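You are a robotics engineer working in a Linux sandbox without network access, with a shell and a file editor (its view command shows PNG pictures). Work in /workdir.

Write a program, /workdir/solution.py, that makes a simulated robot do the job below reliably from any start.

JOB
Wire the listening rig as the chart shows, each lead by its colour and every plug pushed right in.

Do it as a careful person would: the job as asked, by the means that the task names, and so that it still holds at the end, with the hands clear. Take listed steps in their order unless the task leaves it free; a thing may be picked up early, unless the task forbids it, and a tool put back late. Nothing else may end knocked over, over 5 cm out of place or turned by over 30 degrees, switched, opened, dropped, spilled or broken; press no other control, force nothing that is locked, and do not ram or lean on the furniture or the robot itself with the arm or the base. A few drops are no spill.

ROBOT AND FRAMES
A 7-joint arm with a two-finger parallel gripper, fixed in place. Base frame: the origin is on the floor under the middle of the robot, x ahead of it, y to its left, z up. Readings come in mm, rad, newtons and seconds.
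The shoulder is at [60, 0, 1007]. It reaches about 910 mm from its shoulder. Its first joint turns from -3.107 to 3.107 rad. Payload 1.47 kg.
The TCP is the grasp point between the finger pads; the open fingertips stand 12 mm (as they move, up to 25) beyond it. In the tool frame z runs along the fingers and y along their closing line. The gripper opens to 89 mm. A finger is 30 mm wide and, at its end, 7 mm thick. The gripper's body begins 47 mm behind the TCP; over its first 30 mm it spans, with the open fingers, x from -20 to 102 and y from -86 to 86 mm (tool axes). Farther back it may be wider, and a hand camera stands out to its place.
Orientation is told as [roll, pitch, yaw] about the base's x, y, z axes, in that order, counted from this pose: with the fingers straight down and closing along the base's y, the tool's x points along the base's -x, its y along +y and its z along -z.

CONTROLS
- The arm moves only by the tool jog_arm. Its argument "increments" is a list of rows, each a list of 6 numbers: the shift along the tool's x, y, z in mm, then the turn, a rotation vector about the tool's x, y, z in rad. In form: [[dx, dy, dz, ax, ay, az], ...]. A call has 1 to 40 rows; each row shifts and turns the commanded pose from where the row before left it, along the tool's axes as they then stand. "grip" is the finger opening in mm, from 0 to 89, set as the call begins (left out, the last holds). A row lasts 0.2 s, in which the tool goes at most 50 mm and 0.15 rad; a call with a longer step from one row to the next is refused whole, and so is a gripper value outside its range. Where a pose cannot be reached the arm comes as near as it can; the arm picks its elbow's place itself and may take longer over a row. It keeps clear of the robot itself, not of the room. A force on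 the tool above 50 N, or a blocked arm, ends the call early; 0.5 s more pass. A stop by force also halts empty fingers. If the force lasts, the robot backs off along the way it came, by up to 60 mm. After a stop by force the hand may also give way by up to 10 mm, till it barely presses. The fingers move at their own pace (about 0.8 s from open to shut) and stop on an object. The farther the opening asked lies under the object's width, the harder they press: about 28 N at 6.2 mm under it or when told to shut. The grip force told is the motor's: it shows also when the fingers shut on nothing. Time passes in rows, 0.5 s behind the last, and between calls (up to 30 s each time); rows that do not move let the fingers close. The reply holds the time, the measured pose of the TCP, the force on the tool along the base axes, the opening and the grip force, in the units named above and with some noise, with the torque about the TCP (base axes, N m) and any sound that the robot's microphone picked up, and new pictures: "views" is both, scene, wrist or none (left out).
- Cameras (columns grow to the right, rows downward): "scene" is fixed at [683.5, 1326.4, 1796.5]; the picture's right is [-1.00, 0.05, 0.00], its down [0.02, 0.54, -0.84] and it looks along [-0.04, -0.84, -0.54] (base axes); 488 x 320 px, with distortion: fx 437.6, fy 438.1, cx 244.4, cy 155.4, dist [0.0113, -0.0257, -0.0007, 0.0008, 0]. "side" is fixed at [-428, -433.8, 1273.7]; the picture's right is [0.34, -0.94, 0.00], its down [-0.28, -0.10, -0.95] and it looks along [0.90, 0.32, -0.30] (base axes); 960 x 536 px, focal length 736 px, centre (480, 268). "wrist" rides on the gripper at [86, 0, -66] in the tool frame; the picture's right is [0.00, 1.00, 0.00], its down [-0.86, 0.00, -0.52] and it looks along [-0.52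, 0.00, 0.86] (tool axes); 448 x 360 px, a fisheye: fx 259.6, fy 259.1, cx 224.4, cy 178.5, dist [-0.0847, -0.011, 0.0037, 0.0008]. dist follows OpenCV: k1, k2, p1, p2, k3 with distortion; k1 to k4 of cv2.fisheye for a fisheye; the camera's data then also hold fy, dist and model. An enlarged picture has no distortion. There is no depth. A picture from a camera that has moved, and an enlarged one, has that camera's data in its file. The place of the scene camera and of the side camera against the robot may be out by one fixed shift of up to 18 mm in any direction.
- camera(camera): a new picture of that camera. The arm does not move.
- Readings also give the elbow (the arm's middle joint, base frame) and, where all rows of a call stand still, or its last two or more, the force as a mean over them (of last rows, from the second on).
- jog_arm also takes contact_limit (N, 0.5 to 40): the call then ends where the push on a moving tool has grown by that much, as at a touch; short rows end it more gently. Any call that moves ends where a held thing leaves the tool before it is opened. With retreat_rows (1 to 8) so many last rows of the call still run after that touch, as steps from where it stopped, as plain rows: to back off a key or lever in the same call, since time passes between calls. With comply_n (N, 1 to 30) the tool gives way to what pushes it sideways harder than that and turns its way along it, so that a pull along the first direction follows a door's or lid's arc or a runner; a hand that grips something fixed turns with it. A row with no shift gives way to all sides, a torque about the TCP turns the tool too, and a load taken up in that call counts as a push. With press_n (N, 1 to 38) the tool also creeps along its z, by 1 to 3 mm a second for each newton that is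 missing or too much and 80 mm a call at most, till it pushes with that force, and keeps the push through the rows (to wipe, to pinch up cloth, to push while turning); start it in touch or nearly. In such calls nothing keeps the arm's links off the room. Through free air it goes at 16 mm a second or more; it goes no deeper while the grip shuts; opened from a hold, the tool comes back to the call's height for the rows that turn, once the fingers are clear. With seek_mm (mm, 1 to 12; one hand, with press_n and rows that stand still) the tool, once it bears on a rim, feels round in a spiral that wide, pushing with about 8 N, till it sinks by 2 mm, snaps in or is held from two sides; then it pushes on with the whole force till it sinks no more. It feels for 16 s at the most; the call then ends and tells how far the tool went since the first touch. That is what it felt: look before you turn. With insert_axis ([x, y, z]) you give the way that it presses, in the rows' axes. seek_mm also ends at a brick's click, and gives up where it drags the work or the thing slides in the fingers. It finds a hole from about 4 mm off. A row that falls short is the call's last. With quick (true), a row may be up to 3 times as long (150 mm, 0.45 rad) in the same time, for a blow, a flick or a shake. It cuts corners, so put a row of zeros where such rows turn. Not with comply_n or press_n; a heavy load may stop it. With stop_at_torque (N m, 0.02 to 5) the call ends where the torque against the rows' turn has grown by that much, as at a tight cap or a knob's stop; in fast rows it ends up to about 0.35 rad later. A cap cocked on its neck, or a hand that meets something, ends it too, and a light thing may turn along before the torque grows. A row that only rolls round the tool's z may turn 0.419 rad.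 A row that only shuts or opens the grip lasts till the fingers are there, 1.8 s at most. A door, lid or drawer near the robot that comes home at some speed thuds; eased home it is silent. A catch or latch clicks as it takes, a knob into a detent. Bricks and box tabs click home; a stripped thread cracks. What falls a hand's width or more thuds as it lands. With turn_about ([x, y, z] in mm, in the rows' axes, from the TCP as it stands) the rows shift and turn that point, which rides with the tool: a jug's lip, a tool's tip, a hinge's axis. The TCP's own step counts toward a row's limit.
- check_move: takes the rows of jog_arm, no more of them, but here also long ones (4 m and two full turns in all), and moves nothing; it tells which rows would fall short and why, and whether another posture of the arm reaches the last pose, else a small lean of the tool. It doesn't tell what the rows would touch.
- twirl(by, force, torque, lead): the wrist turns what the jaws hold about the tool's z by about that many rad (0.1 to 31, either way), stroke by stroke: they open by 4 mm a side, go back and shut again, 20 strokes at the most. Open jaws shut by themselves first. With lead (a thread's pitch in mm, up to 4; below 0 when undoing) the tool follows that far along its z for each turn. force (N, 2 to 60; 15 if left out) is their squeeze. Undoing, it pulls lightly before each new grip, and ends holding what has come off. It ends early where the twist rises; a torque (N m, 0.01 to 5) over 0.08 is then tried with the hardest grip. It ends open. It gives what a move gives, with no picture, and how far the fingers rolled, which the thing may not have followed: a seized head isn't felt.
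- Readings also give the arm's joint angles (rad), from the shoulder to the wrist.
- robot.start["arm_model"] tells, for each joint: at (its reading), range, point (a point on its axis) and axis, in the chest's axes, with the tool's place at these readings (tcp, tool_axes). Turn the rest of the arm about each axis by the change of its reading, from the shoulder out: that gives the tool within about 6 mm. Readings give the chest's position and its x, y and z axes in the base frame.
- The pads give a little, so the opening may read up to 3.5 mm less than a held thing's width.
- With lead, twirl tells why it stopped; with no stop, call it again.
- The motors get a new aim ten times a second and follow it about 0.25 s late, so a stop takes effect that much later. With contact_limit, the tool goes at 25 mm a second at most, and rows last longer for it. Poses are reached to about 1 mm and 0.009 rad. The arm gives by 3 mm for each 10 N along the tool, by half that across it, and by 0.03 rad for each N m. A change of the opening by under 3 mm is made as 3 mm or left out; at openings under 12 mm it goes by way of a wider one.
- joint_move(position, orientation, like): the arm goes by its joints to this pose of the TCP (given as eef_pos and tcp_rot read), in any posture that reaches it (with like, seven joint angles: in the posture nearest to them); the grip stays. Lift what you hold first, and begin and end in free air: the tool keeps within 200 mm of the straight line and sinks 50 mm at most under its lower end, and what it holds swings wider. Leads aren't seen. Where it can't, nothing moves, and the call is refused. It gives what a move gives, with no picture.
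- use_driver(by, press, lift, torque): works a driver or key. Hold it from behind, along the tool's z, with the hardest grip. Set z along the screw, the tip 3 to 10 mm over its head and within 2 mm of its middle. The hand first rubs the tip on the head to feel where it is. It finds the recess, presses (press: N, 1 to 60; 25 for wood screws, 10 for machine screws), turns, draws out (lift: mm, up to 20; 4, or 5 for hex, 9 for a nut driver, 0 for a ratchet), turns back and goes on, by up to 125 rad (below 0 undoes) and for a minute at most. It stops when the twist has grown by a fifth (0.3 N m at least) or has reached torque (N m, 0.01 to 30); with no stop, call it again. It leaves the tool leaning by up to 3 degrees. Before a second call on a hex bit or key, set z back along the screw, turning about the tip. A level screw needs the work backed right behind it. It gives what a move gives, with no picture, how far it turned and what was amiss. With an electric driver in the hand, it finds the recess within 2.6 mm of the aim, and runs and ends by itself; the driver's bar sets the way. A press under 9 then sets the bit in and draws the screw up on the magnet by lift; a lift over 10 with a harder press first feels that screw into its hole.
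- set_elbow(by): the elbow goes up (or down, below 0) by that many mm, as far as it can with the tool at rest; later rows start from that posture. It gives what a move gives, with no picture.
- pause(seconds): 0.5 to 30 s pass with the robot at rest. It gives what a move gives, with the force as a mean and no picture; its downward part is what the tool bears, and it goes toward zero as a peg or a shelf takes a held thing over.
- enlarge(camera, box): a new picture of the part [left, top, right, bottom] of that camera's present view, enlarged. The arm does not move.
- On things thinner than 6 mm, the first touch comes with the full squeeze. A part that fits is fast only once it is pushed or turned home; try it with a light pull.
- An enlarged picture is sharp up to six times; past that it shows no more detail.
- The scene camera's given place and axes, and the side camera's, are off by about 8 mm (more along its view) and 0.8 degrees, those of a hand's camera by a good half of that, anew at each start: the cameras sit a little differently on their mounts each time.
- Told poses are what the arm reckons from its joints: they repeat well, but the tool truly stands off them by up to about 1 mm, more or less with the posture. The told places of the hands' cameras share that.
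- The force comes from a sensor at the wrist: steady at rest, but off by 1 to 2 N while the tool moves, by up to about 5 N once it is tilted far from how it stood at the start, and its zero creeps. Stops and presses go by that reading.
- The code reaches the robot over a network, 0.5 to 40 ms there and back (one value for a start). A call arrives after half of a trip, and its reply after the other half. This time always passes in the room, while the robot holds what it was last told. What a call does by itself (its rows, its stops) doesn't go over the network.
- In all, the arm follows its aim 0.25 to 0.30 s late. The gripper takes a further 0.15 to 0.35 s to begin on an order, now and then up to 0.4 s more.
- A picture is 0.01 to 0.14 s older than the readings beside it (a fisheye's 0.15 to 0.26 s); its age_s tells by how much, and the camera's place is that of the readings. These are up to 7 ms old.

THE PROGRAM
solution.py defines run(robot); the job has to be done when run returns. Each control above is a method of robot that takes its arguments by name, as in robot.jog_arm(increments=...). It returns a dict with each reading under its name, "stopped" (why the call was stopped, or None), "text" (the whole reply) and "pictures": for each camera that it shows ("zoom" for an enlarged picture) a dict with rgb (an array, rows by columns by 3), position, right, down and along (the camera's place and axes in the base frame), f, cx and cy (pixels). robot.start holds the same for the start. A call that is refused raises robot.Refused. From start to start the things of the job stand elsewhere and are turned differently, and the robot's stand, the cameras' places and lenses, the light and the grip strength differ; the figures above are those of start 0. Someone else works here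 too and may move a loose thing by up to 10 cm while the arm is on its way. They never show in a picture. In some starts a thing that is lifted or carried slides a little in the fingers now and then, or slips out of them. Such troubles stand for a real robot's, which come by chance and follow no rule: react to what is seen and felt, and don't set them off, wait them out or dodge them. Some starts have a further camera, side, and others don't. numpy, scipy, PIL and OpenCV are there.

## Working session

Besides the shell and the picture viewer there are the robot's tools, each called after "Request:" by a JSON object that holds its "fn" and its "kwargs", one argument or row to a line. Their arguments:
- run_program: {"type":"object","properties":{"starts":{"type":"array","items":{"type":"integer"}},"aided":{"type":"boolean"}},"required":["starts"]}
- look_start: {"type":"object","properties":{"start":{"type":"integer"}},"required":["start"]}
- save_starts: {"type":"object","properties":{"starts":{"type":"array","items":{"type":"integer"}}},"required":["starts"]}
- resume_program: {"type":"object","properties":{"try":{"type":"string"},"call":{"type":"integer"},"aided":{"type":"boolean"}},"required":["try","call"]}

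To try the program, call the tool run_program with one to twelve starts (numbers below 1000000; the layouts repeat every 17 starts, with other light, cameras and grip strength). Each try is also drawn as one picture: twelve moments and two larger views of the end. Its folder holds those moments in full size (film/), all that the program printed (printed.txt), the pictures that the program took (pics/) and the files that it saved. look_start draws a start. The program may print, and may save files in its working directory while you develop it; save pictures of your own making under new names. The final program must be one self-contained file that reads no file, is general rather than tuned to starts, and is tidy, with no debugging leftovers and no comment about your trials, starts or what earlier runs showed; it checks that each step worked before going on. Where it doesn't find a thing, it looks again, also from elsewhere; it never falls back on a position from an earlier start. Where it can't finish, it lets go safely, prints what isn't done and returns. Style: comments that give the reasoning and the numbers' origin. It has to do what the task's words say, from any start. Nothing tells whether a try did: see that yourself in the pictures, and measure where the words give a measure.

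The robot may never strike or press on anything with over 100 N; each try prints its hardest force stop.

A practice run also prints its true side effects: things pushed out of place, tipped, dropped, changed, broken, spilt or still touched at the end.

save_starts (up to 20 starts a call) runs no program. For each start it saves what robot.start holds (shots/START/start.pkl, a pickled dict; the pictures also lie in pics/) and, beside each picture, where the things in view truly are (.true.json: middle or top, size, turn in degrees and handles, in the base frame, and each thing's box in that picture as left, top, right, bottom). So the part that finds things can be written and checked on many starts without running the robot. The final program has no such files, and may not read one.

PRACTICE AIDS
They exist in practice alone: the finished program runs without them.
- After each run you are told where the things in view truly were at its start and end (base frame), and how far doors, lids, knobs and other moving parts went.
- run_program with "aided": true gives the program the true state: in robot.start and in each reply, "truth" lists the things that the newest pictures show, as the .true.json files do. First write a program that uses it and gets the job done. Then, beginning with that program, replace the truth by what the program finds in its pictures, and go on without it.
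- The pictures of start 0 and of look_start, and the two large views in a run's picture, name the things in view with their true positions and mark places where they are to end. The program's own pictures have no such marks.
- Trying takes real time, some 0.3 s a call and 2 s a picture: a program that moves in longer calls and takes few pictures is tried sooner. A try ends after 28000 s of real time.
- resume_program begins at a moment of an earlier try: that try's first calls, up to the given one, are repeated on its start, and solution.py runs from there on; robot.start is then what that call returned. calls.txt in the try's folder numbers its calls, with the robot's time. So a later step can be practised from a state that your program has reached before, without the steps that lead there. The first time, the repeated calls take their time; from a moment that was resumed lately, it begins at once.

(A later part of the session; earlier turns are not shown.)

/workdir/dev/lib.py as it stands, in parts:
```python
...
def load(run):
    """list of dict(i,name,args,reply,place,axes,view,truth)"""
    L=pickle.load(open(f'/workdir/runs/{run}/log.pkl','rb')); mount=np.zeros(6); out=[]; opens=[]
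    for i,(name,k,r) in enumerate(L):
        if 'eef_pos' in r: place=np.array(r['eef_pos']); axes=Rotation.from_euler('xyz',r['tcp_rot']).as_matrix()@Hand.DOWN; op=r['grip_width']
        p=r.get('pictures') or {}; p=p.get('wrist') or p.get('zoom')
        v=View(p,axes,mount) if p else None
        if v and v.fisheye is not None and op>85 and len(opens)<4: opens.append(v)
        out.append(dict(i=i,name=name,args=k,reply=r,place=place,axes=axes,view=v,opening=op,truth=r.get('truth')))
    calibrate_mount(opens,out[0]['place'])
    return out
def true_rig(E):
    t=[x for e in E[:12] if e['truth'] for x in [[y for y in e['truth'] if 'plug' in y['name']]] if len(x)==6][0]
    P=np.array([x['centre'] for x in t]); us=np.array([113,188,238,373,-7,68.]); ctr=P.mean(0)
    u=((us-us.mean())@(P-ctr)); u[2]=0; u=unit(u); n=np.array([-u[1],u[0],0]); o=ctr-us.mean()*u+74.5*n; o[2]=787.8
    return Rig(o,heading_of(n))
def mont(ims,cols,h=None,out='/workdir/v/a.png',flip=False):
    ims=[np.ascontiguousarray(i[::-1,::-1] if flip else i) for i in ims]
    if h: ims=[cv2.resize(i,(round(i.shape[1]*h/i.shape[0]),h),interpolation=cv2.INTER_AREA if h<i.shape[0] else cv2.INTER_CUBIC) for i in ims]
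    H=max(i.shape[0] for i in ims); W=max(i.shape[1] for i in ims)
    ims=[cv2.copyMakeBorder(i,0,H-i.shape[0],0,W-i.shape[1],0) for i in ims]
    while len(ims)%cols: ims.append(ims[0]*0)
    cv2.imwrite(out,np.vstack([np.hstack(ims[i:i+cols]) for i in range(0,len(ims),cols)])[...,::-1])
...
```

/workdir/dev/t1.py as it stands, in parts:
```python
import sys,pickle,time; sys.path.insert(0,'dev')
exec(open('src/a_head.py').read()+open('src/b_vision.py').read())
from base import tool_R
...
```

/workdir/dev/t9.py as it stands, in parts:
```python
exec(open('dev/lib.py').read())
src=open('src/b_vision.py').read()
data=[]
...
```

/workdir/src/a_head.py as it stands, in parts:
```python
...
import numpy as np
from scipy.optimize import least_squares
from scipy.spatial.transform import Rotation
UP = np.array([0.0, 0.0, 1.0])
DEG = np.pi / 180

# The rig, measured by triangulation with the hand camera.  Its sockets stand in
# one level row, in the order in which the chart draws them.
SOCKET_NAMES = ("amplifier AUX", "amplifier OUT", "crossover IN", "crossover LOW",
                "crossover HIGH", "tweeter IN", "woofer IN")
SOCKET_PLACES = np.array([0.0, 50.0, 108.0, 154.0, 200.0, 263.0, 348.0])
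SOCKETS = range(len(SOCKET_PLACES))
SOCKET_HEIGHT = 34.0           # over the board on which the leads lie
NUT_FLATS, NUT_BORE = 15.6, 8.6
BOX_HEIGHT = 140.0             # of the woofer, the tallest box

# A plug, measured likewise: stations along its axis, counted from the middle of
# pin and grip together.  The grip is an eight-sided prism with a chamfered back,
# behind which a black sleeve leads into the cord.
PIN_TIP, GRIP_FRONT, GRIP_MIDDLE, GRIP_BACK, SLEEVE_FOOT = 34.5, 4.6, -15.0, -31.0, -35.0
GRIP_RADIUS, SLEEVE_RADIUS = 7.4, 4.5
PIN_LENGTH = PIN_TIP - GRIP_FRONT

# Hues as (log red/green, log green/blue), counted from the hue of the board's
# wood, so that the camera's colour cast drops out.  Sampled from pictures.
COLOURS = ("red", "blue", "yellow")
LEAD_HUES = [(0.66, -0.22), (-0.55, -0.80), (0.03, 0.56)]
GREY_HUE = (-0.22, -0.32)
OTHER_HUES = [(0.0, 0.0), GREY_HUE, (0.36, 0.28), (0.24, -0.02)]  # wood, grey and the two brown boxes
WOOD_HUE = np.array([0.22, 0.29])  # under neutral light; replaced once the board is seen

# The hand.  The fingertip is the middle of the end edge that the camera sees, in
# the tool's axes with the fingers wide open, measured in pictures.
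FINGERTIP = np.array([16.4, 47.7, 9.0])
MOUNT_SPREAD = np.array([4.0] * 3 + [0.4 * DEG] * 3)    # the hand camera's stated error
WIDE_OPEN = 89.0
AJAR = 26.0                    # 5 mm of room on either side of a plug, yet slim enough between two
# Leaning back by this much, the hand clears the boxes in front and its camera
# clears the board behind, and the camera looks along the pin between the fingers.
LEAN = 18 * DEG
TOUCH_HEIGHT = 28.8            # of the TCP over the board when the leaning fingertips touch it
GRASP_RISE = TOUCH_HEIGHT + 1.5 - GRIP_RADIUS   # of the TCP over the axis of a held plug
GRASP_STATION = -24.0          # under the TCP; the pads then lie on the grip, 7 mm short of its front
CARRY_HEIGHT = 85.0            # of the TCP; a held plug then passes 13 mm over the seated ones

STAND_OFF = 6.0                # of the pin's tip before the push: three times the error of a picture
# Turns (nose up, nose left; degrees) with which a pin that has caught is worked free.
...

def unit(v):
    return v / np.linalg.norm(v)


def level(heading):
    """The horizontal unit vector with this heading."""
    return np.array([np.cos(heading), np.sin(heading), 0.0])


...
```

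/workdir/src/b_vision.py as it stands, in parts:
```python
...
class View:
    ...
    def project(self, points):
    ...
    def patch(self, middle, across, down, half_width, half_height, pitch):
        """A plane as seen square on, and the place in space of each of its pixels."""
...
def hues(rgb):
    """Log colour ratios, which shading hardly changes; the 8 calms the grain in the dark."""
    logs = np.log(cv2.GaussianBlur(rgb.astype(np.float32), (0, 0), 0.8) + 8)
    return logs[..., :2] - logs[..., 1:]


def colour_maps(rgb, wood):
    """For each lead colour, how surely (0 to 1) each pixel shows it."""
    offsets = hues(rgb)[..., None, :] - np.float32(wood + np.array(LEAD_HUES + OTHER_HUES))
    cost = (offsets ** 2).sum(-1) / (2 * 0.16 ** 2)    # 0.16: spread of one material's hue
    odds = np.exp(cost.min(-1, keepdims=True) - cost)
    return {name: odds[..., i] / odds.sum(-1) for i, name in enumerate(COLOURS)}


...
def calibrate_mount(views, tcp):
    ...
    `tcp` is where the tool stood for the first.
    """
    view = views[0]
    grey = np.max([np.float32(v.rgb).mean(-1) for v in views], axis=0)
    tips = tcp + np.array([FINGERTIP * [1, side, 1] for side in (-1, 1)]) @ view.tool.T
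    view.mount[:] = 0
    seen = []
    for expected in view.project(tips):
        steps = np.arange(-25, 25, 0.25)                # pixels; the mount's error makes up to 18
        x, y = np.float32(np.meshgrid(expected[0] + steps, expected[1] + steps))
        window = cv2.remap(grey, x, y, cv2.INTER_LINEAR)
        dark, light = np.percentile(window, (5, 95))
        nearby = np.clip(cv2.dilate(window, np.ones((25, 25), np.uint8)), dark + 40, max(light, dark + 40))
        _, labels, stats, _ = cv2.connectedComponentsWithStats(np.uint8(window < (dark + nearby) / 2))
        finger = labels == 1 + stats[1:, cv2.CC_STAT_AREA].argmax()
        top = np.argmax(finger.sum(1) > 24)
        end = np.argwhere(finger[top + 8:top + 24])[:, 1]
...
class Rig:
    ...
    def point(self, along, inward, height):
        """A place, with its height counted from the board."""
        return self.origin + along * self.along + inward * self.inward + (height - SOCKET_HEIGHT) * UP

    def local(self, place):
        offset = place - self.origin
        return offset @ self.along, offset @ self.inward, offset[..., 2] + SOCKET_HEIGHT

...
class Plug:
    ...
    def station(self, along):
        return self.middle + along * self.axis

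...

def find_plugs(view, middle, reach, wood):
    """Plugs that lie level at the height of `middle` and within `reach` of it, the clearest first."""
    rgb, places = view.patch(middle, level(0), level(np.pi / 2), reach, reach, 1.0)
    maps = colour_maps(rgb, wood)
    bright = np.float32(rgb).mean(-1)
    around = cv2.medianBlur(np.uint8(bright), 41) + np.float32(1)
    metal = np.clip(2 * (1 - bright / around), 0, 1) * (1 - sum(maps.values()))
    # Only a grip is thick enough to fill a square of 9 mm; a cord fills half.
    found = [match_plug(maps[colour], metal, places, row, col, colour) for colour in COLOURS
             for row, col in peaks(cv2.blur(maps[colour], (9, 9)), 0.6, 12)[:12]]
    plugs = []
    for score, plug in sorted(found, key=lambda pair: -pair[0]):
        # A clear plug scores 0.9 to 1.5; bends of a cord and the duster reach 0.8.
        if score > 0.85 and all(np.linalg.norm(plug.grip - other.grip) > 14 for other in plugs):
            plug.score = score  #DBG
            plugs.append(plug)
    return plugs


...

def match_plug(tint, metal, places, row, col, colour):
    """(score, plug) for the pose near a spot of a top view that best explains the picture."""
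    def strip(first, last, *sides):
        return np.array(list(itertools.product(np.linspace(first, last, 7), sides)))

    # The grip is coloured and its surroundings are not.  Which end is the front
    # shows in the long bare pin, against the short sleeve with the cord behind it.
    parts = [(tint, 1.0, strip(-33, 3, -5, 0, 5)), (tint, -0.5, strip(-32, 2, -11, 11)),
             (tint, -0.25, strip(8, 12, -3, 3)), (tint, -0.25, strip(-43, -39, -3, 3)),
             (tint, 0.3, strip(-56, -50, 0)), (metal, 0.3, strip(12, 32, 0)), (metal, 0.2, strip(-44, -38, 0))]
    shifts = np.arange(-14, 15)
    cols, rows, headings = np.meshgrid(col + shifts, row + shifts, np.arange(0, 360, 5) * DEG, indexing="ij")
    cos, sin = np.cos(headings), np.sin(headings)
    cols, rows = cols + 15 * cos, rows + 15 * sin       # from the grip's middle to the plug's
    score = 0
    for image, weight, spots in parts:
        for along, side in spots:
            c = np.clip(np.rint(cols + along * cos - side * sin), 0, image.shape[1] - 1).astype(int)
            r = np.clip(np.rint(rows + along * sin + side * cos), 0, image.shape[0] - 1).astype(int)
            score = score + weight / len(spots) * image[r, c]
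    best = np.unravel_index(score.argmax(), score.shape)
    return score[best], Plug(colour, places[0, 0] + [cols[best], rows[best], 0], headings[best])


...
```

```bash
cd /workdir && cut -c1-170 runs/016_start4004/out.txt | head -14; for s in 11011 12012 2002 8008; do echo == $s; grep -E "push|mount|Setback|again|STOP" runs/016_start$s/out.txt | cut -c1-230; done;  python3 - <<'EOF'
import re,glob,numpy as np
for f in sorted(glob.glob('runs/016_start*/out.txt')):
    t=open(f).read()
    held=re.findall(r'held \[(.*?)\] (\S+) (\S+) (\S+) (\S+)',t)
    if not held: continue
    H=np.array([[*map(float,h[0].split()),*map(float,h[1:])] for h in held])
    touch=[float(x) for x in re.findall(r'touch (\S+)',t)]
    print(f.split('/')[1],'fw',H[:,0].min(),H[:,0].max(),'up',H[:,2].min(),H[:,2].max(),'rise',H[:,4].min(),H[:,4].max(),'sh',H[:,5].min(),'touch',touch,t.count('seek'),t.count('STOP'),t.count('nut 0'),re.findall('mount (\w+)',t))
EOF
```

```text
 survey [805.4 164.3 772. ] -41.9 7 set() {} r[189. -73.8  7.4]-3.1,0.0 1.48 r[112.6 -74.  7.4]1.9,0.0 1.48 y[ -7.1 -74.  7.4]1.9,0.0 1.48 y[ 66.6 -73.7  7.4]1.9,0.0 1.45
mount False [0. 0. 0.] {'red': (1, 2), 'blue': (3, 6), 'yellow': (4, 5)}
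 survey [805.9 163.6 772.3] -42.2 14 set() {} r[188.9 -72.3  7.4]-2.8,0.0 1.64 r[112.5 -72.8  7.4]2.2,0.0 1.62 y[ -7.1 -73.2  7.4]2.2,0.0 1.52 b[374.4 -73.  7.4]-2.8,0.0 
yellow 4
 close y[ 67.7 -71.  10. ]-0.0,-0.4 0.00 1.0
  touch 14.9 [-0.3  0.   1.2]
Setback with the yellow lead: the fingers can't get down beside the plug
 survey [805.1 163.2 771.8] -42.1 14 set() {} r[111.9 -72.  7.4]2.1,0.0 1.57 r[188.3 -71.6  7.4]-2.9,0.0 1.54 y[ -7.8 -72.2  7.4]2.1,0.0 1.51 y[ 65.9 -71.7  7.4]2.1,0.0 1
yellow 4
 close y[ 66.6 -70.8 10.7]-0.0,-0.5 0.00 1.0
  touch 15.4 [-0.3  0.3  0.8]
Setback with the yellow lead: the fingers can't get down beside the plug
 survey [804.8 164.1 772.3] -41.9 13 set() {} r[111.9 -73.2  7.4]1.9,0.0 1.63 y[ -7.7 -73.2  7.4]1.9,0.0 1.52 y[ 65.3 -72.1  7.4]1.9,0.0 1.45 r[187.1 -71.6  7.4]1.9,0.0 1
yellow 4
== 11011
mount True [ 0.2  2.  -2.3] {'red': (1, 2), 'blue': (3, 6), 'yellow': (4, 5)}
  push -3:0 -1:0 2:0 4:0 7:0 9:0 11:2 12:5 15:4 17:4 18:6 19:8 19:10 20:11 21:12 21:15 21:15 24:13 26:12 28:13 28:13 29:14! 30:15 drift [0.4 0.1] 18.8
  push -4:0 -1:0 1:0 4:0 6:1 9:0 11:0 14:1 16:3 18:3 21:3 22:5 23:8 23:10 24:9 24:12 27:10 28:11 29:11 32:10 33:10! 33:11 drift [-0. -1.] 19.5
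  push -4:0 -1:0 1:0 4:0 6:-0 9:0 10:3 11:5 15:3 17:5 18:5 19:7 20:9 20:10 20:11 21:13 21:13 21:15 22:16 24:15 26:15 27:15 28:15 29:15 31:15! 32:15 drift [-0.2  2.7] 17.8
  push -4:0 -1:0 1:0 4:1 6:0 9:1 11:0 12:2 13:4 16:5 18:5 20:6 20:9 21:10 21:11 22:13 22:13 22:15 22:17 22:18 25:15 27:15 30:14 32:14! 32:15 drift [-0.9  1.2] 17.4
  push -3:-0 -1:0 2:-0 4:0 7:0 9:0 11:2 13:4 14:5 16:6 18:7 20:8 20:11 21:13 21:15 22:16 24:16 26:14 29:12 31:12 32:12! 33:13 drift [-0.5  1.1] 17.2
  push -3:0 -1:0 2:0 4:1 7:1 10:1 12:1 13:3 14:5 16:4 19:5 20:7 21:10 21:11 21:12 21:12 22:14 23:15 24:15 27:14 28:15 29:15 31:13! 32:15 drift [-0.1  0.3] 18.2
== 12012
mount True [-7.5 -1.8  7. ] {'red': (1, 2), 'blue': (3, 6), 'yellow': (4, 5)}
  push -3:-0 -1:-0 1:-0 4:0 6:1 9:1 10:3 11:5 15:3 17:4 18:7 19:10 19:12 21:11 23:11 23:11 25:11 27:11 28:11! 29:11 drift [-0.2  0.3] 15.8
  push -4:-0 -1:-0 1:-0 4:-0 5:0 8:-0 9:2 10:6 14:5 16:5 17:7 18:10 18:11 19:13 19:14 20:17 22:14 23:14 25:14 27:14 28:14 29:14! 30:17 drift [ 0.2 -0.1] 12.4
  push -3:-0 -0:0 2:-0 5:-0 8:0 10:0 12:1 13:4 14:6 17:4 19:4 20:6 21:9 21:11 22:12 22:14 22:15 24:15 25:15 27:13 28:13 30:13 32:13! 33:13 drift [-0.4  0.2] 18.0
  push -3:0 -0:0 2:0 5:0 7:1 9:0 12:0 13:2 15:4 17:4 20:5 21:7 22:10 22:11 23:12 23:13 25:12 27:11 28:11 30:11 32:11! 33:12 drift [0.4 0.4] 17.5
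  push -4:0 -1:0 1:0 4:0 7:0 8:0 10:3 12:5 14:6 15:8 17:8 17:10 18:12 19:13 19:15 20:16 21:17 23:16 24:17 25:18 28:15 29:15 31:15 32:15! 34:16 drift [1.5 0.7] 16.7
  push -3:-0 -1:0 2:0 4:1 7:0 9:0 11:3 12:5 15:4 17:4 19:5 19:9 20:10 20:10 21:12 21:14 23:12 25:12 27:12 28:12 30:12! 31:13 drift [ 0.6 -0.2] 18.4
== 2002
mount True [-3.5  1.6  4.8] {'red': (1, 2), 'blue': (3, 6), 'yellow': (4, 5)}
  push -4:-0 -1:0 1:0 4:0 7:0 9:1 11:3 13:3 16:3 17:4 18:6 19:9 21:9 21:9 23:9 25:9 26:9 28:9 29:9! 29:12 drift [-0.7  0.2] 18.3
  push -3:0 -1:0 2:0 4:0 7:1 10:0 12:0 14:3 14:5 18:5 20:5 21:8 22:10 22:13 22:14 23:15 24:15 26:14 27:14 28:14 30:14 31:14! 32:15 drift [-0.8 -0.1] 20.3
  push -4:-0 -1:-0 1:-0 4:1 6:0 9:0 10:2 11:4 13:3 17:3 17:5 18:7 20:9 21:9 22:9 23:9 25:9 25:10 27:10 28:11! 30:11 drift [-1.5  0.5] 17.2
  push -4:0 -1:0 1:-0 4:0 7:0 9:1 11:2 13:4 15:4 17:4 18:7 19:9 20:10 20:12 21:12 23:12 23:13 24:13 27:11 29:11! 30:11 drift [-1.1 -0.7] 18.3
  push -4:-0 -1:0 2:0 4:0 7:-0 9:0 11:3 12:5 14:5 17:5 18:7 19:10 20:12 20:14 22:15 22:15 23:17 25:15 27:16 31:12 31:11 31:15 33:15 34:15 34:16 36:16! 38:15 drift [0.6 1. ] 17.6
  push -4:-0 -2:-0 1:-0 4:-0 7:-0 9:1 9:3 11:6 14:4 16:5 17:7 18:10 18:12 19:13 19:14 19:16 21:17 24:12 26:12 27:12 29:12! 29:13 drift [0.  0.5] 17.5
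== 8008
mount True [-4.3 -2.4  5. ] {'red': (1, 2), 'blue': (3, 6), 'yellow': (4, 5)}
  push -4:0 -1:0 1:-0 4:1 5:2 8:1 11:2 13:3 15:4 17:4 18:6 20:9 20:10 21:10 24:9 25:9 27:9 28:9 30:9! 30:10 drift [-0.4  1.4] 17.5
  push -4:0 -2:0 1:0 3:-0 5:1 9:0 11:0 13:1 15:3 17:4 20:3 20:6 22:10 23:10 23:13 26:9 27:9 29:9 30:9 31:9! 33:11 drift [-0.3 -1.3] 20.1
  push -4:0 -1:0 1:-0 3:1 6:0 9:0 10:2 12:5 14:5 17:5 18:6 19:9 19:10 19:12 20:13 21:14 21:15 22:15 23:16 23:17 26:14 28:15 28:16 33:12 33:13 34:14 36:15! 36:16 drift [-2.2  1.5] 17.3
  push -4:0 -1:0 2:0 4:1 7:1 9:0 11:1 13:3 15:3 18:3 20:3 21:7 21:9 22:10 23:10 24:9 26:9 27:9 28:10 29:11 32:9! 32:12 drift [-1.9  0.5] 18.2
  push -4:0 -1:-0 1:-0 4:0 6:0 8:-0 11:2 12:3 15:3 17:3 19:6 20:9 20:10 21:12 23:10 26:9 27:9 28:9 29:11 30:12 32:12! 32:14 drift [-1.6  0.8] 17.0
  push -3:0 -1:0 2:0 4:0 7:-0 9:0 11:1 13:3 16:3 18:3 19:4 20:7 21:10 23:9 24:9 25:9 27:9 28:9 30:9 31:9! 31:10 drift [-0.3 -0.9] 18.7
016_start1001 fw 0.3 1.4 up 0.0 0.9 rise -1.2 1.1 sh 1.0 touch [0.7, 0.1, 0.4, -0.9, -0.2, -0.8] 0 0 0 ['True']
016_start10010 fw -0.3 1.3 up -0.6 0.7 rise -0.9 3.7 sh 0.9 touch [0.6, 1.5, 1.3, 1.3, 0.6, 1.1] 0 0 0 ['True']
016_start11011 fw -0.1 1.1 up -0.2 0.8 rise -0.5 0.3 sh 0.9 touch [0.8, 0.4, 1.4, 1.3, 0.1, 0.0] 0 0 0 ['True']
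016_start12012 fw -0.8 0.7 up -1.5 0.3 rise 0.0 5.5 sh 0.9 touch [0.2, 1.6, 1.2, -0.2, 0.3, 0.5] 0 0 0 ['True']
016_start2002 fw -0.3 1.4 up 0.0 0.9 rise -1.0 1.2 sh 1.0 touch [-0.0, 0.6, 0.7, 0.6, -0.2, 0.1] 0 0 0 ['True']
016_start3003 fw -0.2 1.1 up -0.2 0.6 rise -0.7 0.9 sh 1.0 touch [0.6, 1.6, 1.1, 0.8, 1.3, 0.5] 0 0 0 ['True']
016_start5005 fw -0.0 0.9 up -0.2 1.2 rise -0.3 0.8 sh 0.9 touch [-0.1, -1.2, 0.5, -1.4, -0.9, -0.7] 0 0 0 ['True']
016_start6006 fw -0.0 1.0 up -0.3 0.6 rise -0.6 2.7 sh 1.0 touch [0.0, 1.1, 0.2, 0.4, -0.4, 0.6] 0 0 0 ['True']
016_start7007 fw -0.7 1.4 up -0.5 1.8 rise 0.2 1.1 sh 0.9 touch [-0.4, -1.8, -2.2, -1.5, -1.2, -1.2] 0 0 0 ['True']
016_start8008 fw 0.3 1.7 up -0.5 0.7 rise -0.4 0.7 sh 1.0 touch [0.3, 0.5, 1.0, -0.1, -0.6, -0.7] 0 0 0 ['True']
016_start9009 fw -0.3 1.3 up 0.9 2.1 rise -0.1 0.9 sh 0.9 touch [-0.1, -1.8, -1.9, -2.3, -2.3, -2.2] 1 0 0 ['True']<stdin>:8: SyntaxWarning: invalid escape sequence '\w'
```

```bash
cd /workdir && cat > dev/t12.py <<'EOF'
exec(open('/workdir/dev/lib.py').read())
L=pickle.load(open('/workdir/runs/016_start4004/log.pkl','rb'))
E=load('016_start4004'); V=[e['view'] for e in E if e['view'] is not None and e['view'].fisheye is not None and e['opening']>85][:4]
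grey=np.max([np.float32(v.rgb).mean(-1) for v in V],axis=0)
v=V[0]; tips=E[0]['place']+np.array([FINGERTIP*[1,s,1] for s in (-1,1)])@v.tool.T
px=v.project(tips); print(px)
ims=[]
for g in [np.float32(x.rgb).mean(-1) for x in V]+[grey]:
    row=[]
    for x,y in px.astype(int):
        im=cv2.cvtColor(np.uint8(g[y-35:y+35,x-35:x+35]),cv2.COLOR_GRAY2RGB); im=cv2.resize(im,None,fx=2,fy=2); cv2.rectangle(im,(20,20),(120,120),(255,0,0)); cv2.circle(im,(70,70),2,(255,0,0)); row.append(im)
    ims.append(np.vstack(row))
mont(ims,5)
EOF
python3 dev/t12.py; python3 - <<'EOF'
import re,glob,numpy as np
rows={}
for f in sorted(glob.glob('runs/01[3-6]_start*/out.txt')):
    s=None
    for l in open(f):
        m=re.match(r'(red|blue|yellow) (\d)',l)
        if m: s=int(m[2])
        if l.startswith('  push') and '!' in l and 'seek' not in l:
            T=[(float(x.split(':')[0]),float(x.split(':')[1].rstrip('!')),'!' in x) for x in l.split('drift')[0].split() if ':' in x]
            if T[0][0]>0: continue
            k=[i for i,t in enumerate(T) if t[2]][0]
            d0=next(t[0] for t in T if t[1]>=7 and t[0]>14)
            rows.setdefault(s,[]).append((int(np.median([t[1] for t in T[k-3:k+1]])),int(T[k][0]-d0)))
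for s in sorted(rows): print(s,' '.join(f'{a}/{b}' for a,b in sorted(rows[s])))
EOF
```

```text
[[104.99 229.6 ]
 [340.7  230.08]]
1 9/10 9/10 9/10 9/10 9/10 9/11 9/11 9/11 9/11 9/11 10/10 10/10 10/10 10/10 10/10 10/12 11/11 12/11 12/11 12/11 13/11 13/11 13/11 13/11 13/11 13/17 14/10 14/12 14/12 15/12 16/11 16/16
2 9/9 9/9 9/9 9/9 9/9 9/9 9/10 9/10 9/10 9/11 9/11 9/11 10/9 10/10 10/10 10/10 10/10 10/11 10/11 10/11 11/11 11/11 12/11 12/11 12/11 12/11 12/12 13/11 14/10 14/12 15/11 15/12 15/12
3 9/9 9/9 9/10 9/11 9/11 9/11 9/11 9/11 9/12 9/15 10/9 10/9 10/10 10/10 11/10 11/10 11/11 11/11 11/11 11/11 11/12 11/16 12/10 12/10 12/11 12/11 12/12 13/10 13/11 13/11 13/12 14/11 14/11 14/11 15/11
4 9/8 9/9 9/9 9/9 9/10 9/10 9/10 9/10 9/10 9/10 9/10 9/11 9/13 10/10 10/11 10/11 10/12 11/10 11/11 11/11 11/12 11/12 12/11 13/10 13/12 13/17 14/10 14/11 15/12 15/12 17/11
5 9/9 9/9 9/9 9/9 9/9 9/10 9/10 9/10 9/10 9/11 9/13 10/10 10/10 10/11 10/11 11/10 11/10 12/11 12/11 12/11 12/11 12/11 12/11 12/12 13/10 13/11 13/11 13/12 14/10 14/10 14/11 14/12 16/11
6 9/10 9/10 9/10 9/11 9/11 9/11 10/10 10/11 10/11 10/11 10/12 10/12 11/10 11/10 11/11 11/12 11/13 12/11 12/11 12/11 12/11 12/12 12/14 13/10 13/11 13/11 13/12 13/12 13/13 14/10 14/11 14/11 14/12 15/11 15/12 15/13 15/17 15/18 17/15
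```

View /workdir/v/a.png

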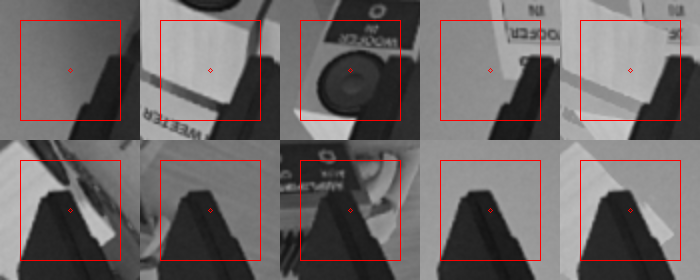

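```bash
cd /workdir && ls shots | tr '\n' ' '; python3 - <<'EOF'
p='src/b_vision.py'; s=open(p).read()
s=s.replace("steps = np.arange(-25, 25, 0.25)                # pixels; the mount's error makes up to 18","steps = np.arange(-50, 50, 0.25)                # pixels; 10 mm of error on the mount make 25")
open(p,'w').write(s)
p='src/a_head.py'; s=open(p).read()
s=s.replace("MOUNT_SPREAD = np.array([4.0] * 3 + [0.4 * DEG] * 3)","MOUNT_SPREAD = np.array([6.0] * 3 + [0.45 * DEG] * 3)")
open(p,'w').write(s)
EOF
cat > dev/t13.py <<'EOF'
exec(open('/workdir/dev/lib.py').read())
import re
for f in sorted(glob.glob('/workdir/runs/01[46]_start*')):
    run=f.split('/')[-1]; E=load(run); m=E[0]['view'].mount
    old=re.findall(r'mount \w+ (\[.*?\])',open(f+'/out.txt').read())
    print(run,m[:3],m[3:]/DEG,old)
EOF
python3 dev/t13.py
```

```text
0 1 10 11 12 13 14 15 16 2 3 4 5 6 7 8 9 014_start1 [-1.3  -2.16  0.24] [ 0.03 -0.01  0.01] ['[-1.3 -2.1  0.3]']
014_start10 [-3.55  3.66  0.37] [ 0.08 -0.02 -0.16] ['[-3.5  3.6  0.4]']
014_start11 [-5.85  4.38 -0.45] [-0.1  -0.05  0.03] ['[-5.8  4.3 -0.4]']
014_start12 [2.39 0.79 3.75] [ 0.25  0.04 -0.26] ['[2.4 0.8 3.7]']
014_start13 [ 0.93 -3.34 -1.34] [ 0.02 -0.    0.04] ['[ 0.9 -3.3 -1.3]']
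014_start14 [ 0.95  4.18 -7.76] [ 0.12 -0.05 -0.21] ['[ 1.   4.1 -7.7]']
014_start15 [-1.8  -0.19  5.86] [ 0.32  0.03 -0.32] ['[-1.8 -0.2  5.8]']
014_start2 [-5.39  1.95  6.89] [-0.03  0.01 -0.01] ['[-5.4  1.9  6.9]']
014_start5 [-4.31  0.14  7.06] [-0.14  0.02  0.14] ['[-4.3  0.1  7. ]']
014_start6 [ 4.3   2.41 -3.89] [-0.29  0.01  0.27] ['[ 4.3  2.4 -3.9]']
014_start7 [-2.12 -2.32  1.65] [-0.37 -0.    0.44] ['[-2.1 -2.3  1.6]']
014_start9 [ 1.88  0.24 -4.58] [ 0.04 -0.02 -0.04] ['[ 1.9  0.2 -4.6]']
016_start1001 [0.32 2.77 4.15] [ 0.05  0.03 -0.1 ] ['[0.3 2.7 4.1]']
016_start10010 [-1.93 -1.42  3.83] [-0.11  0.01  0.14] ['[-1.9 -1.4  3.8]']
016_start11011 [ 0.16  2.01 -2.29] [ 0.29 -0.01 -0.35] ['[ 0.2  2.  -2.3]']
016_start12012 [-7.52 -1.81  7.04] [-0.07 -0.01  0.11] ['[-7.5 -1.8  7. ]']
016_start2002 [-3.49  1.67  4.84] [ 0.02  0.01 -0.05] ['[-3.5  1.6  4.8]']
016_start3003 [ 5.55 -1.51  2.24] [-0.36  0.06  0.38] ['[ 5.5 -1.5  2.2]']
016_start4004 [  8.39  -4.54 -15.8 ] [-0.1  -0.05  0.18] ['[0. 0. 0.]']
016_start5005 [ 2.11  4.39 -1.78] [-0.37  0.    0.32] ['[ 2.1  4.3 -1.8]']
016_start6006 [-0.34  0.53  1.53] [ 0.04  0.01 -0.06] ['[-0.3  0.5  1.5]']
016_start7007 [ 2.53 -1.58 -5.72] [ 0.18 -0.02 -0.17] ['[ 2.5 -1.5 -5.7]']
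016_start8008 [-4.28 -2.48  4.96] [ 0.09  0.   -0.05] ['[-4.3 -2.4  5. ]']
016_start9009 [ 4.2   3.17 -2.59] [-0.03  0.01 -0.03] ['[ 4.2  3.1 -2.6]']
```

Request:
{"fn": "save_starts", "kwargs": {
  "starts": [101,102,103,104,105,106,107,108,109,110,111,112,113,114,115,116,117,118,119,120]
}}

```text
shots/101: start.pkl, pics/000_scene.true.json, pics/000_wrist.true.json, pics/000_side.true.json
shots/102: start.pkl, pics/000_scene.true.json, pics/000_wrist.true.json, pics/000_side.true.json
shots/103: start.pkl, pics/000_scene.true.json, pics/000_wrist.true.json, pics/000_side.true.json
shots/104: start.pkl, pics/000_scene.true.json, pics/000_wrist.true.json, pics/000_side.true.json
shots/105: start.pkl, pics/000_scene.true.json, pics/000_wrist.true.json, pics/000_side.true.json
shots/106: start.pkl, pics/000_scene.true.json, pics/000_wrist.true.json, pics/000_side.true.json
shots/107: start.pkl, pics/000_scene.true.json, pics/000_wrist.true.json, pics/000_side.true.json
shots/108: start.pkl, pics/000_scene.true.json, pics/000_wrist.true.json, pics/000_side.true.json
shots/109: start.pkl, pics/000_scene.true.json, pics/000_wrist.true.json, pics/000_side.true.json
shots/110: start.pkl, pics/000_scene.true.json, pics/000_wrist.true.json, pics/000_side.true.json
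shots/111: start.pkl, pics/000_scene.true.json, pics/000_wrist.true.json, pics/000_side.true.json
shots/112: start.pkl, pics/000_scene.true.json, pics/000_wrist.true.json, pics/000_side.true.json
shots/113: start.pkl, pics/000_scene.true.json, pics/000_wrist.true.json, pics/000_side.true.json
shots/114: start.pkl, pics/000_scene.true.json, pics/000_wrist.true.json, pics/000_side.true.json
shots/115: start.pkl, pics/000_scene.true.json, pics/000_wrist.true.json, pics/000_side.true.json
shots/116: start.pkl, pics/000_scene.true.json, pics/000_wrist.true.json, pics/000_side.true.json
shots/117: start.pkl, pics/000_scene.true.json, pics/000_wrist.true.json, pics/000_side.true.json
shots/118: start.pkl, pics/000_scene.true.json, pics/000_wrist.true.json, pics/000_side.true.json
shots/119: start.pkl, pics/000_scene.true.json, pics/000_wrist.true.json, pics/000_side.true.json
shots/120: start.pkl, pics/000_scene.true.json, pics/000_wrist.true.json, pics/000_side.true.json
```

```bash
cd /workdir && cp -r src dev/src_old && python3 - <<'EOF'
import re,glob,pickle,numpy as np
ops=[]
for f in glob.glob('runs/01[46]_start*/log.pkl'):
    L=pickle.load(open(f,'rb')); o=[r['grip_width'] for n,k,r in L if 'grip_width' in r and 5<r['grip_width']<20]
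    if o: ops.append((min(o),max(o)))
print(sorted(ops))

p='src/a_head.py'; s=open(p).read()
s=s[:s.index('# The rig, measured')]+'''# The rig, measured by triangulation with the hand camera.  Its sockets stand in
# one level row, in the order in which the chart draws them.
SOCKET_NAMES = ("amplifier AUX", "amplifier OUT", "crossover IN", "crossover LOW",
                "crossover HIGH", "tweeter IN", "woofer IN")
SOCKET_PLACES = np.array([0.0, 50.0, 108.0, 154.0, 200.0, 263.0, 348.0])
SOCKETS = range(len(SOCKET_PLACES))
MIDDLE = SOCKET_PLACES[-1] / 2
SOCKET_HEIGHT = 34.0           # over the board on which the leads lie
BOX_HEIGHT = 140.0             # of the woofer, the tallest box
NUT_FLATS, NUT_BORE = 15.6, 8.6

# A plug, measured likewise: stations along its axis, counted from the middle of
# pin and grip together.  The grip is an eight-sided prism with a chamfered back,
# behind which a black sleeve leads into the cord.
PIN_TIP, GRIP_FRONT, GRIP_MIDDLE, GRIP_BACK, SLEEVE_FOOT, SLEEVE_END = 34.5, 4.6, -15.0, -31.0, -35.0, -49.0
GRIP_RADIUS, SLEEVE_RADIUS, CORD_RADIUS = 7.4, 4.5, 2.0
PIN_LENGTH = PIN_TIP - GRIP_FRONT

# Hues as (log red/green, log green/blue), counted from the hue of the board's
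# wood, so that the camera's colour cast drops out.  Sampled from pictures.
COLOURS = ("red", "blue", "yellow")
LEAD_HUES = [(0.66, -0.22), (-0.55, -0.80), (0.03, 0.56)]
GREY_HUE = (-0.22, -0.32)
OTHER_HUES = [(0.0, 0.0), GREY_HUE, (0.36, 0.28), (0.24, -0.02)]  # wood, grey and the two brown boxes
WOOD_HUE = np.array([0.22, 0.29])  # under neutral light; replaced once the board is seen

# The hand.  The fingertip is the middle of the end edge that the camera sees, in
# the tool's axes with the fingers wide open, measured in pictures.
FINGERTIP = np.array([16.4, 47.7, 9.0])
FINGER_END, FINGER_WIDTH, FINGER_THICKNESS = 25.0, 30.0, 7.0    # as stated; the end's place when nearly shut
MOUNT_SPREAD = np.array([6.0] * 3 + [0.45 * DEG] * 3)           # the hand camera's stated error
WIDE_OPEN = 89.0
AJAR = 26.0                    # 5 mm of room on either side of a plug, yet slim enough between two
CORD_OPENING = 14.0            # the same room on either side of a cord
# Leaning back by this much, the hand clears the boxes in front and its camera
# clears the board behind, and the camera looks along the pin between the fingers.
LEAN = 18 * DEG
TOUCH_HEIGHT = FINGER_END * np.cos(LEAN) + FINGERTIP[0] * np.sin(LEAN)  # of the TCP as the fingers touch down
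GRASP_RISE = TOUCH_HEIGHT + 1.5 - GRIP_RADIUS   # of the TCP over the axis of a held plug
GRASP_STATION = -24.0          # under the TCP; the pads then lie on the grip, short of its front
CARRY_HEIGHT = 85.0            # of the TCP; a held plug then passes 13 mm over the seated ones
CLEAR_HEIGHT = BOX_HEIGHT + FINGER_END + 10     # of the TCP; from here up the hand can meet nothing
MOST_YAW = 75 * DEG            # of the hand against the rig; farther round, the wrist nears its limit

# Places of the TCP (along, inward, height) from which the hand camera sees all of the board.
VANTAGES = ((MIDDLE, -190, 250), (MIDDLE, -200, 340), (MIDDLE - 85, -190, 300), (MIDDLE + 85, -190, 300))

STAND_OFF = 6.0                # of the pin's tip before the push: three times the error of a picture
# Turns (nose up, nose left; degrees) with which a pin that has caught is worked free.
WIGGLE = [(1, 0), (1, 0), (-2, 1), (0, -2), (-1, 1), (-1, 0), (2, 0), (0, 0)]
PUSH_LIMIT = 20.0              # a plug takes 9 to 16 N; the rig itself slides at about 25 N
ATTEMPTS = 10                  # for a lead: two that are needed, and the rest for mishaps

TABLE_HEIGHT = 750.0           # an ordinary table; only steers the first look


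class Setback(Exception):
    """A step did not work; the hand lets go, looks again and tries anew."""


'''+s[s.index('def unit(v)'):]
open(p,'w').write(s)

p='src/b_vision.py'; s=open(p).read()
s=s.replace('''def find_plugs(view, middle, reach, wood):
    """Plugs that lie level at the height of `middle` and within `reach` of it, the clearest first."""
    rgb, places = view.patch(middle, level(0), level(np.pi / 2), reach, reach, 1.0)
''','''def find_plugs(view, middle, ahead, wood):
    """Plugs that lie level round `middle`, the clearest first; in doubt they point toward `ahead`."""
    rgb, places = view.patch(middle, level(0), level(np.pi / 2), 340, 340, 1.0)
''')
s=s.replace("match_plug(maps[colour], metal, places, row, col, colour) for","match_plug(maps[colour], metal, places, row, col, colour, ahead) for")
s=s.replace("def match_plug(tint, metal, places, row, col, colour):","def match_plug(tint, metal, places, row, col, colour, ahead):")
s=s.replace("    score = 0\n","    score = 0.1 * (np.cos(headings - ahead) - 1)        # less than a visible pin counts for\n")
s=s.rstrip('\n')+'''


class Board:
    """What lies where on the board, from a picture that shows all of it."""

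    def __init__(self, view, rig, wood):
        self.view, self.rig, self.maps = view, rig, colour_maps(view.rgb, wood)

    def cover(self, middle, heading, alongs, sides, colours=COLOURS):
        """How much of a grid of spots round `middle` is covered by leads of these colours."""
        spots = np.array([middle + a * level(heading) + b * level(heading + np.pi / 2)
                          for a in alongs for b in sides])
        rows, cols = self.view.project(spots).T[::-1]
        return sum(map_coordinates(self.maps[colour], [rows, cols], order=1).mean() for colour in colours)

    def cord(self, plug):
        """(place, heading toward the plug) for every 10 mm of the cord next to a loose plug."""
        place, heading = plug.station(SLEEVE_END) - (GRIP_RADIUS - CORD_RADIUS) * UP, plug.heading
        for _ in range(9):
            headings = heading + np.arange(-40, 41, 5) * DEG    # the cord is too stiff to bend more
            shares = np.array([self.cover(place, h, (-5, -10, -15), (-1, 1), [plug.colour]) for h in headings])
            if shares.max() < 0.25:
                return
            heading = np.average(headings, weights=shares ** 4)
            place = place - 10 * level(heading)
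            yield place, heading

    def cord_hold(self, plug):
        """Where the fingers best get at the plug's cord: (place, heading toward the plug), or None."""
        alongs = np.linspace(-FINGER_WIDTH / 2, FINGER_WIDTH / 2, 9)
        lane = np.linspace(CORD_OPENING / 2, CORD_OPENING / 2 + FINGER_THICKNESS, 4)

        def cost(hold):
            place, heading = hold
            # Turned sideways, the gripper's body reaches 86 mm toward the boxes, else 50.
            room = -self.rig.local(place)[1] - 50 - 50 * abs(np.sin(heading - self.rig.heading))
            return (self.cover(place, heading, alongs, [*lane, *-lane]) + max(-room, 0) / 100
                    + np.linalg.norm(place - plug.grip) / 1000)

        return min(list(self.cord(plug))[1:], key=cost, default=None)    # the first lies too near the sleeve

    def clear_place(self, plug):
        """A place near a plug, and no closer to the sockets, where no other lead would be in the fingers' way."""
        others = [colour for colour in COLOURS if colour != plug.colour]
        along, inward, _ = self.rig.local(plug.grip)
        # The range keeps the plug on the board, and clear of the boxes and the seated plugs.
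        places = [self.rig.point(a, b, GRIP_RADIUS) for a in np.clip(along + np.arange(-60, 61, 5), -10, 370)
                  for b in np.clip(inward - np.arange(20, 81, 15), -190, -100)]
        return min(places, key=lambda place: np.linalg.norm(place - plug.grip) / 1000 + self.cover(
            place, self.rig.heading, np.arange(-30, 31, 6), np.arange(-24, 25, 4), others))


'''
open(p,'w').write(s)
p='src/a_head.py'; s=open(p).read()
s=s.replace("from scipy.optimize","from scipy.ndimage import map_coordinates\nfrom scipy.optimize")
open(p,'w').write(s)
EOF
cat > dev/v3.py <<'EOF'
exec(open('/workdir/dev/lib.py').read())
ims=[]
for a in sys.argv[1:]:
    st,i,col=a.split(':'); E=load('015_start'+st); rig=true_rig(E); v=E[int(i)]['view']
    b,_=v.patch(rig.point(175,-130,0),rig.along,rig.inward,170,110,2.0); wood=np.median(hues(b),axis=(0,1))
    t=time.time(); plugs=find_plugs(v,rig.point(175,-110,7.4),rig.heading,wood); B=Board(v,rig,wood)
    im,_=v.patch(rig.point(180,-100,4),rig.along,-rig.inward,210,125,0.8); im=np.ascontiguousarray(im)
    px=lambda p:(int((rig.local(p)[0]+30)/0.8),int((25-rig.local(p)[1])/0.8))
    for p in plugs:
        cv2.line(im,px(p.grip),px(p.tip),(255,255,255),1); cv2.putText(im,f'{p.score:.1f}',px(p.tip),0,0.4,(255,255,255))
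        if p.colour[0]==col:
            for q,h in B.cord(p): cv2.circle(im,px(q),1,(0,0,0),-1)
            hold=B.cord_hold(p)
            if hold:
                q,h=hold
                for s in (-1,1):
                    c=np.array([px(q+a*level(h)+s*b*level(h+np.pi/2)) for a,b in ((-15,7),(15,7),(15,14),(-15,14))]); cv2.polylines(im,[c],True,(0,255,0),1)
            cv2.circle(im,px(B.clear_place(p)),6,(0,255,255),1)
    ims.append(im)
print(time.time()-t)
mont(ims,3)
EOF
python3 dev/v3.py 0:88:y 2:33:y 3:93:y 3:158:b 16:30:y 17:30:y 0:244:y 16:329:r 4:86:y
```

```text
[(14.7, 15.1), (14.7, 15.1), (14.7, 15.2), (14.7, 15.7), (14.7, 16.1), (14.7, 16.1), (14.8, 15.1), (14.8, 15.2), (14.8, 15.2), (14.8, 15.5), (14.8, 15.5), (14.8, 15.5), (14.8, 15.5), (14.8, 15.6), (14.8, 15.6), (14.8, 16.0), (14.8, 16.0), (14.8, 16.0), (14.8, 16.0), (14.9, 15.1), (14.9, 15.2), (14.9, 15.5), (14.9, 15.5)]
1.2676541805267334
```

View /workdir/v/a.png

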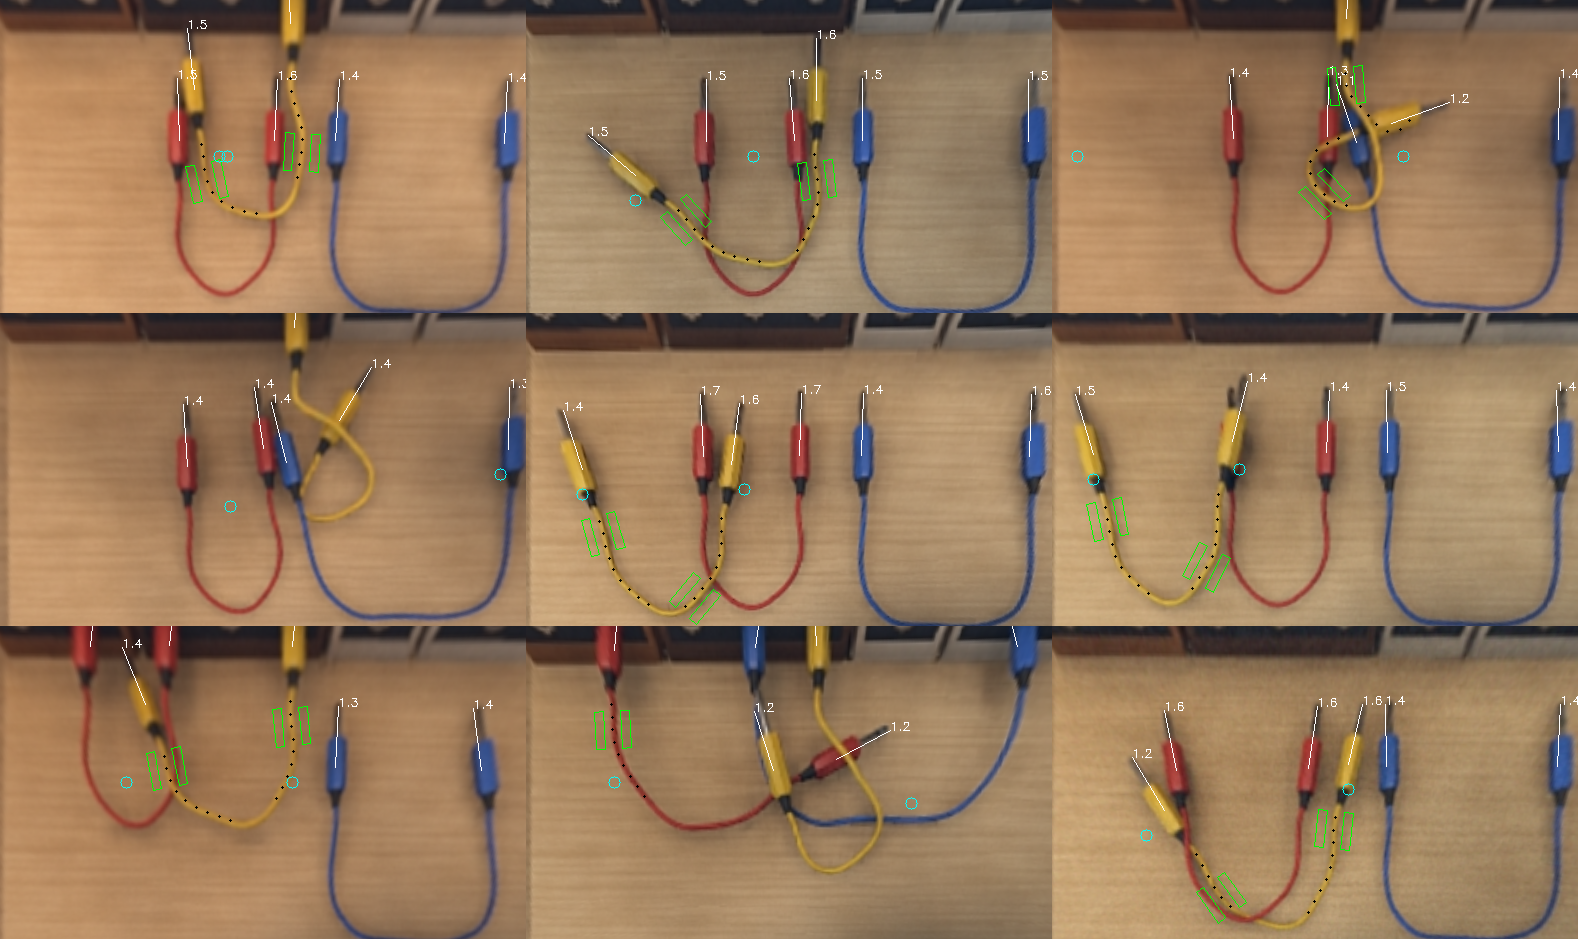

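```bash
cd /workdir && python3 - <<'EOF'
p='src/b_vision.py'; s=open(p).read()
s=s.replace('''        self.view, self.rig, self.maps = view, rig, colour_maps(view.rgb, wood)
''','''        self.view, self.rig = view, rig
        # A cord blurs into the wood, so half of its lead's hue counts in full; a tenth is grain.
        own = np.array(LEAD_HUES)
        tints = (hues(view.rgb) - wood) @ own.T / np.linalg.norm(own, axis=1)
        shares = np.clip((tints / np.linalg.norm(own, axis=1) - 0.1) / 0.4, 0, 1)
        self.maps = {colour: shares[..., i] * (tints.argmax(-1) == i) for i, colour in enumerate(COLOURS)}
''')
s=s.replace('''            shares = np.array([self.cover(place, h, (-5, -10, -15), (-1, 1), [plug.colour]) for h in headings])
            if shares.max() < 0.25:
''','''            shares = np.array([self.cover(place, h, (-5, -10, -15, -20), (-1, 1), [plug.colour]) for h in headings])
            if shares.max() < 0.15:
''')
open(p,'w').write(s)
EOF
python3 dev/v3.py 2:33:y 3:158:b 16:329:r 4:203:r 2:173:r 0:308:b
```

```text
1.2222907543182373
```

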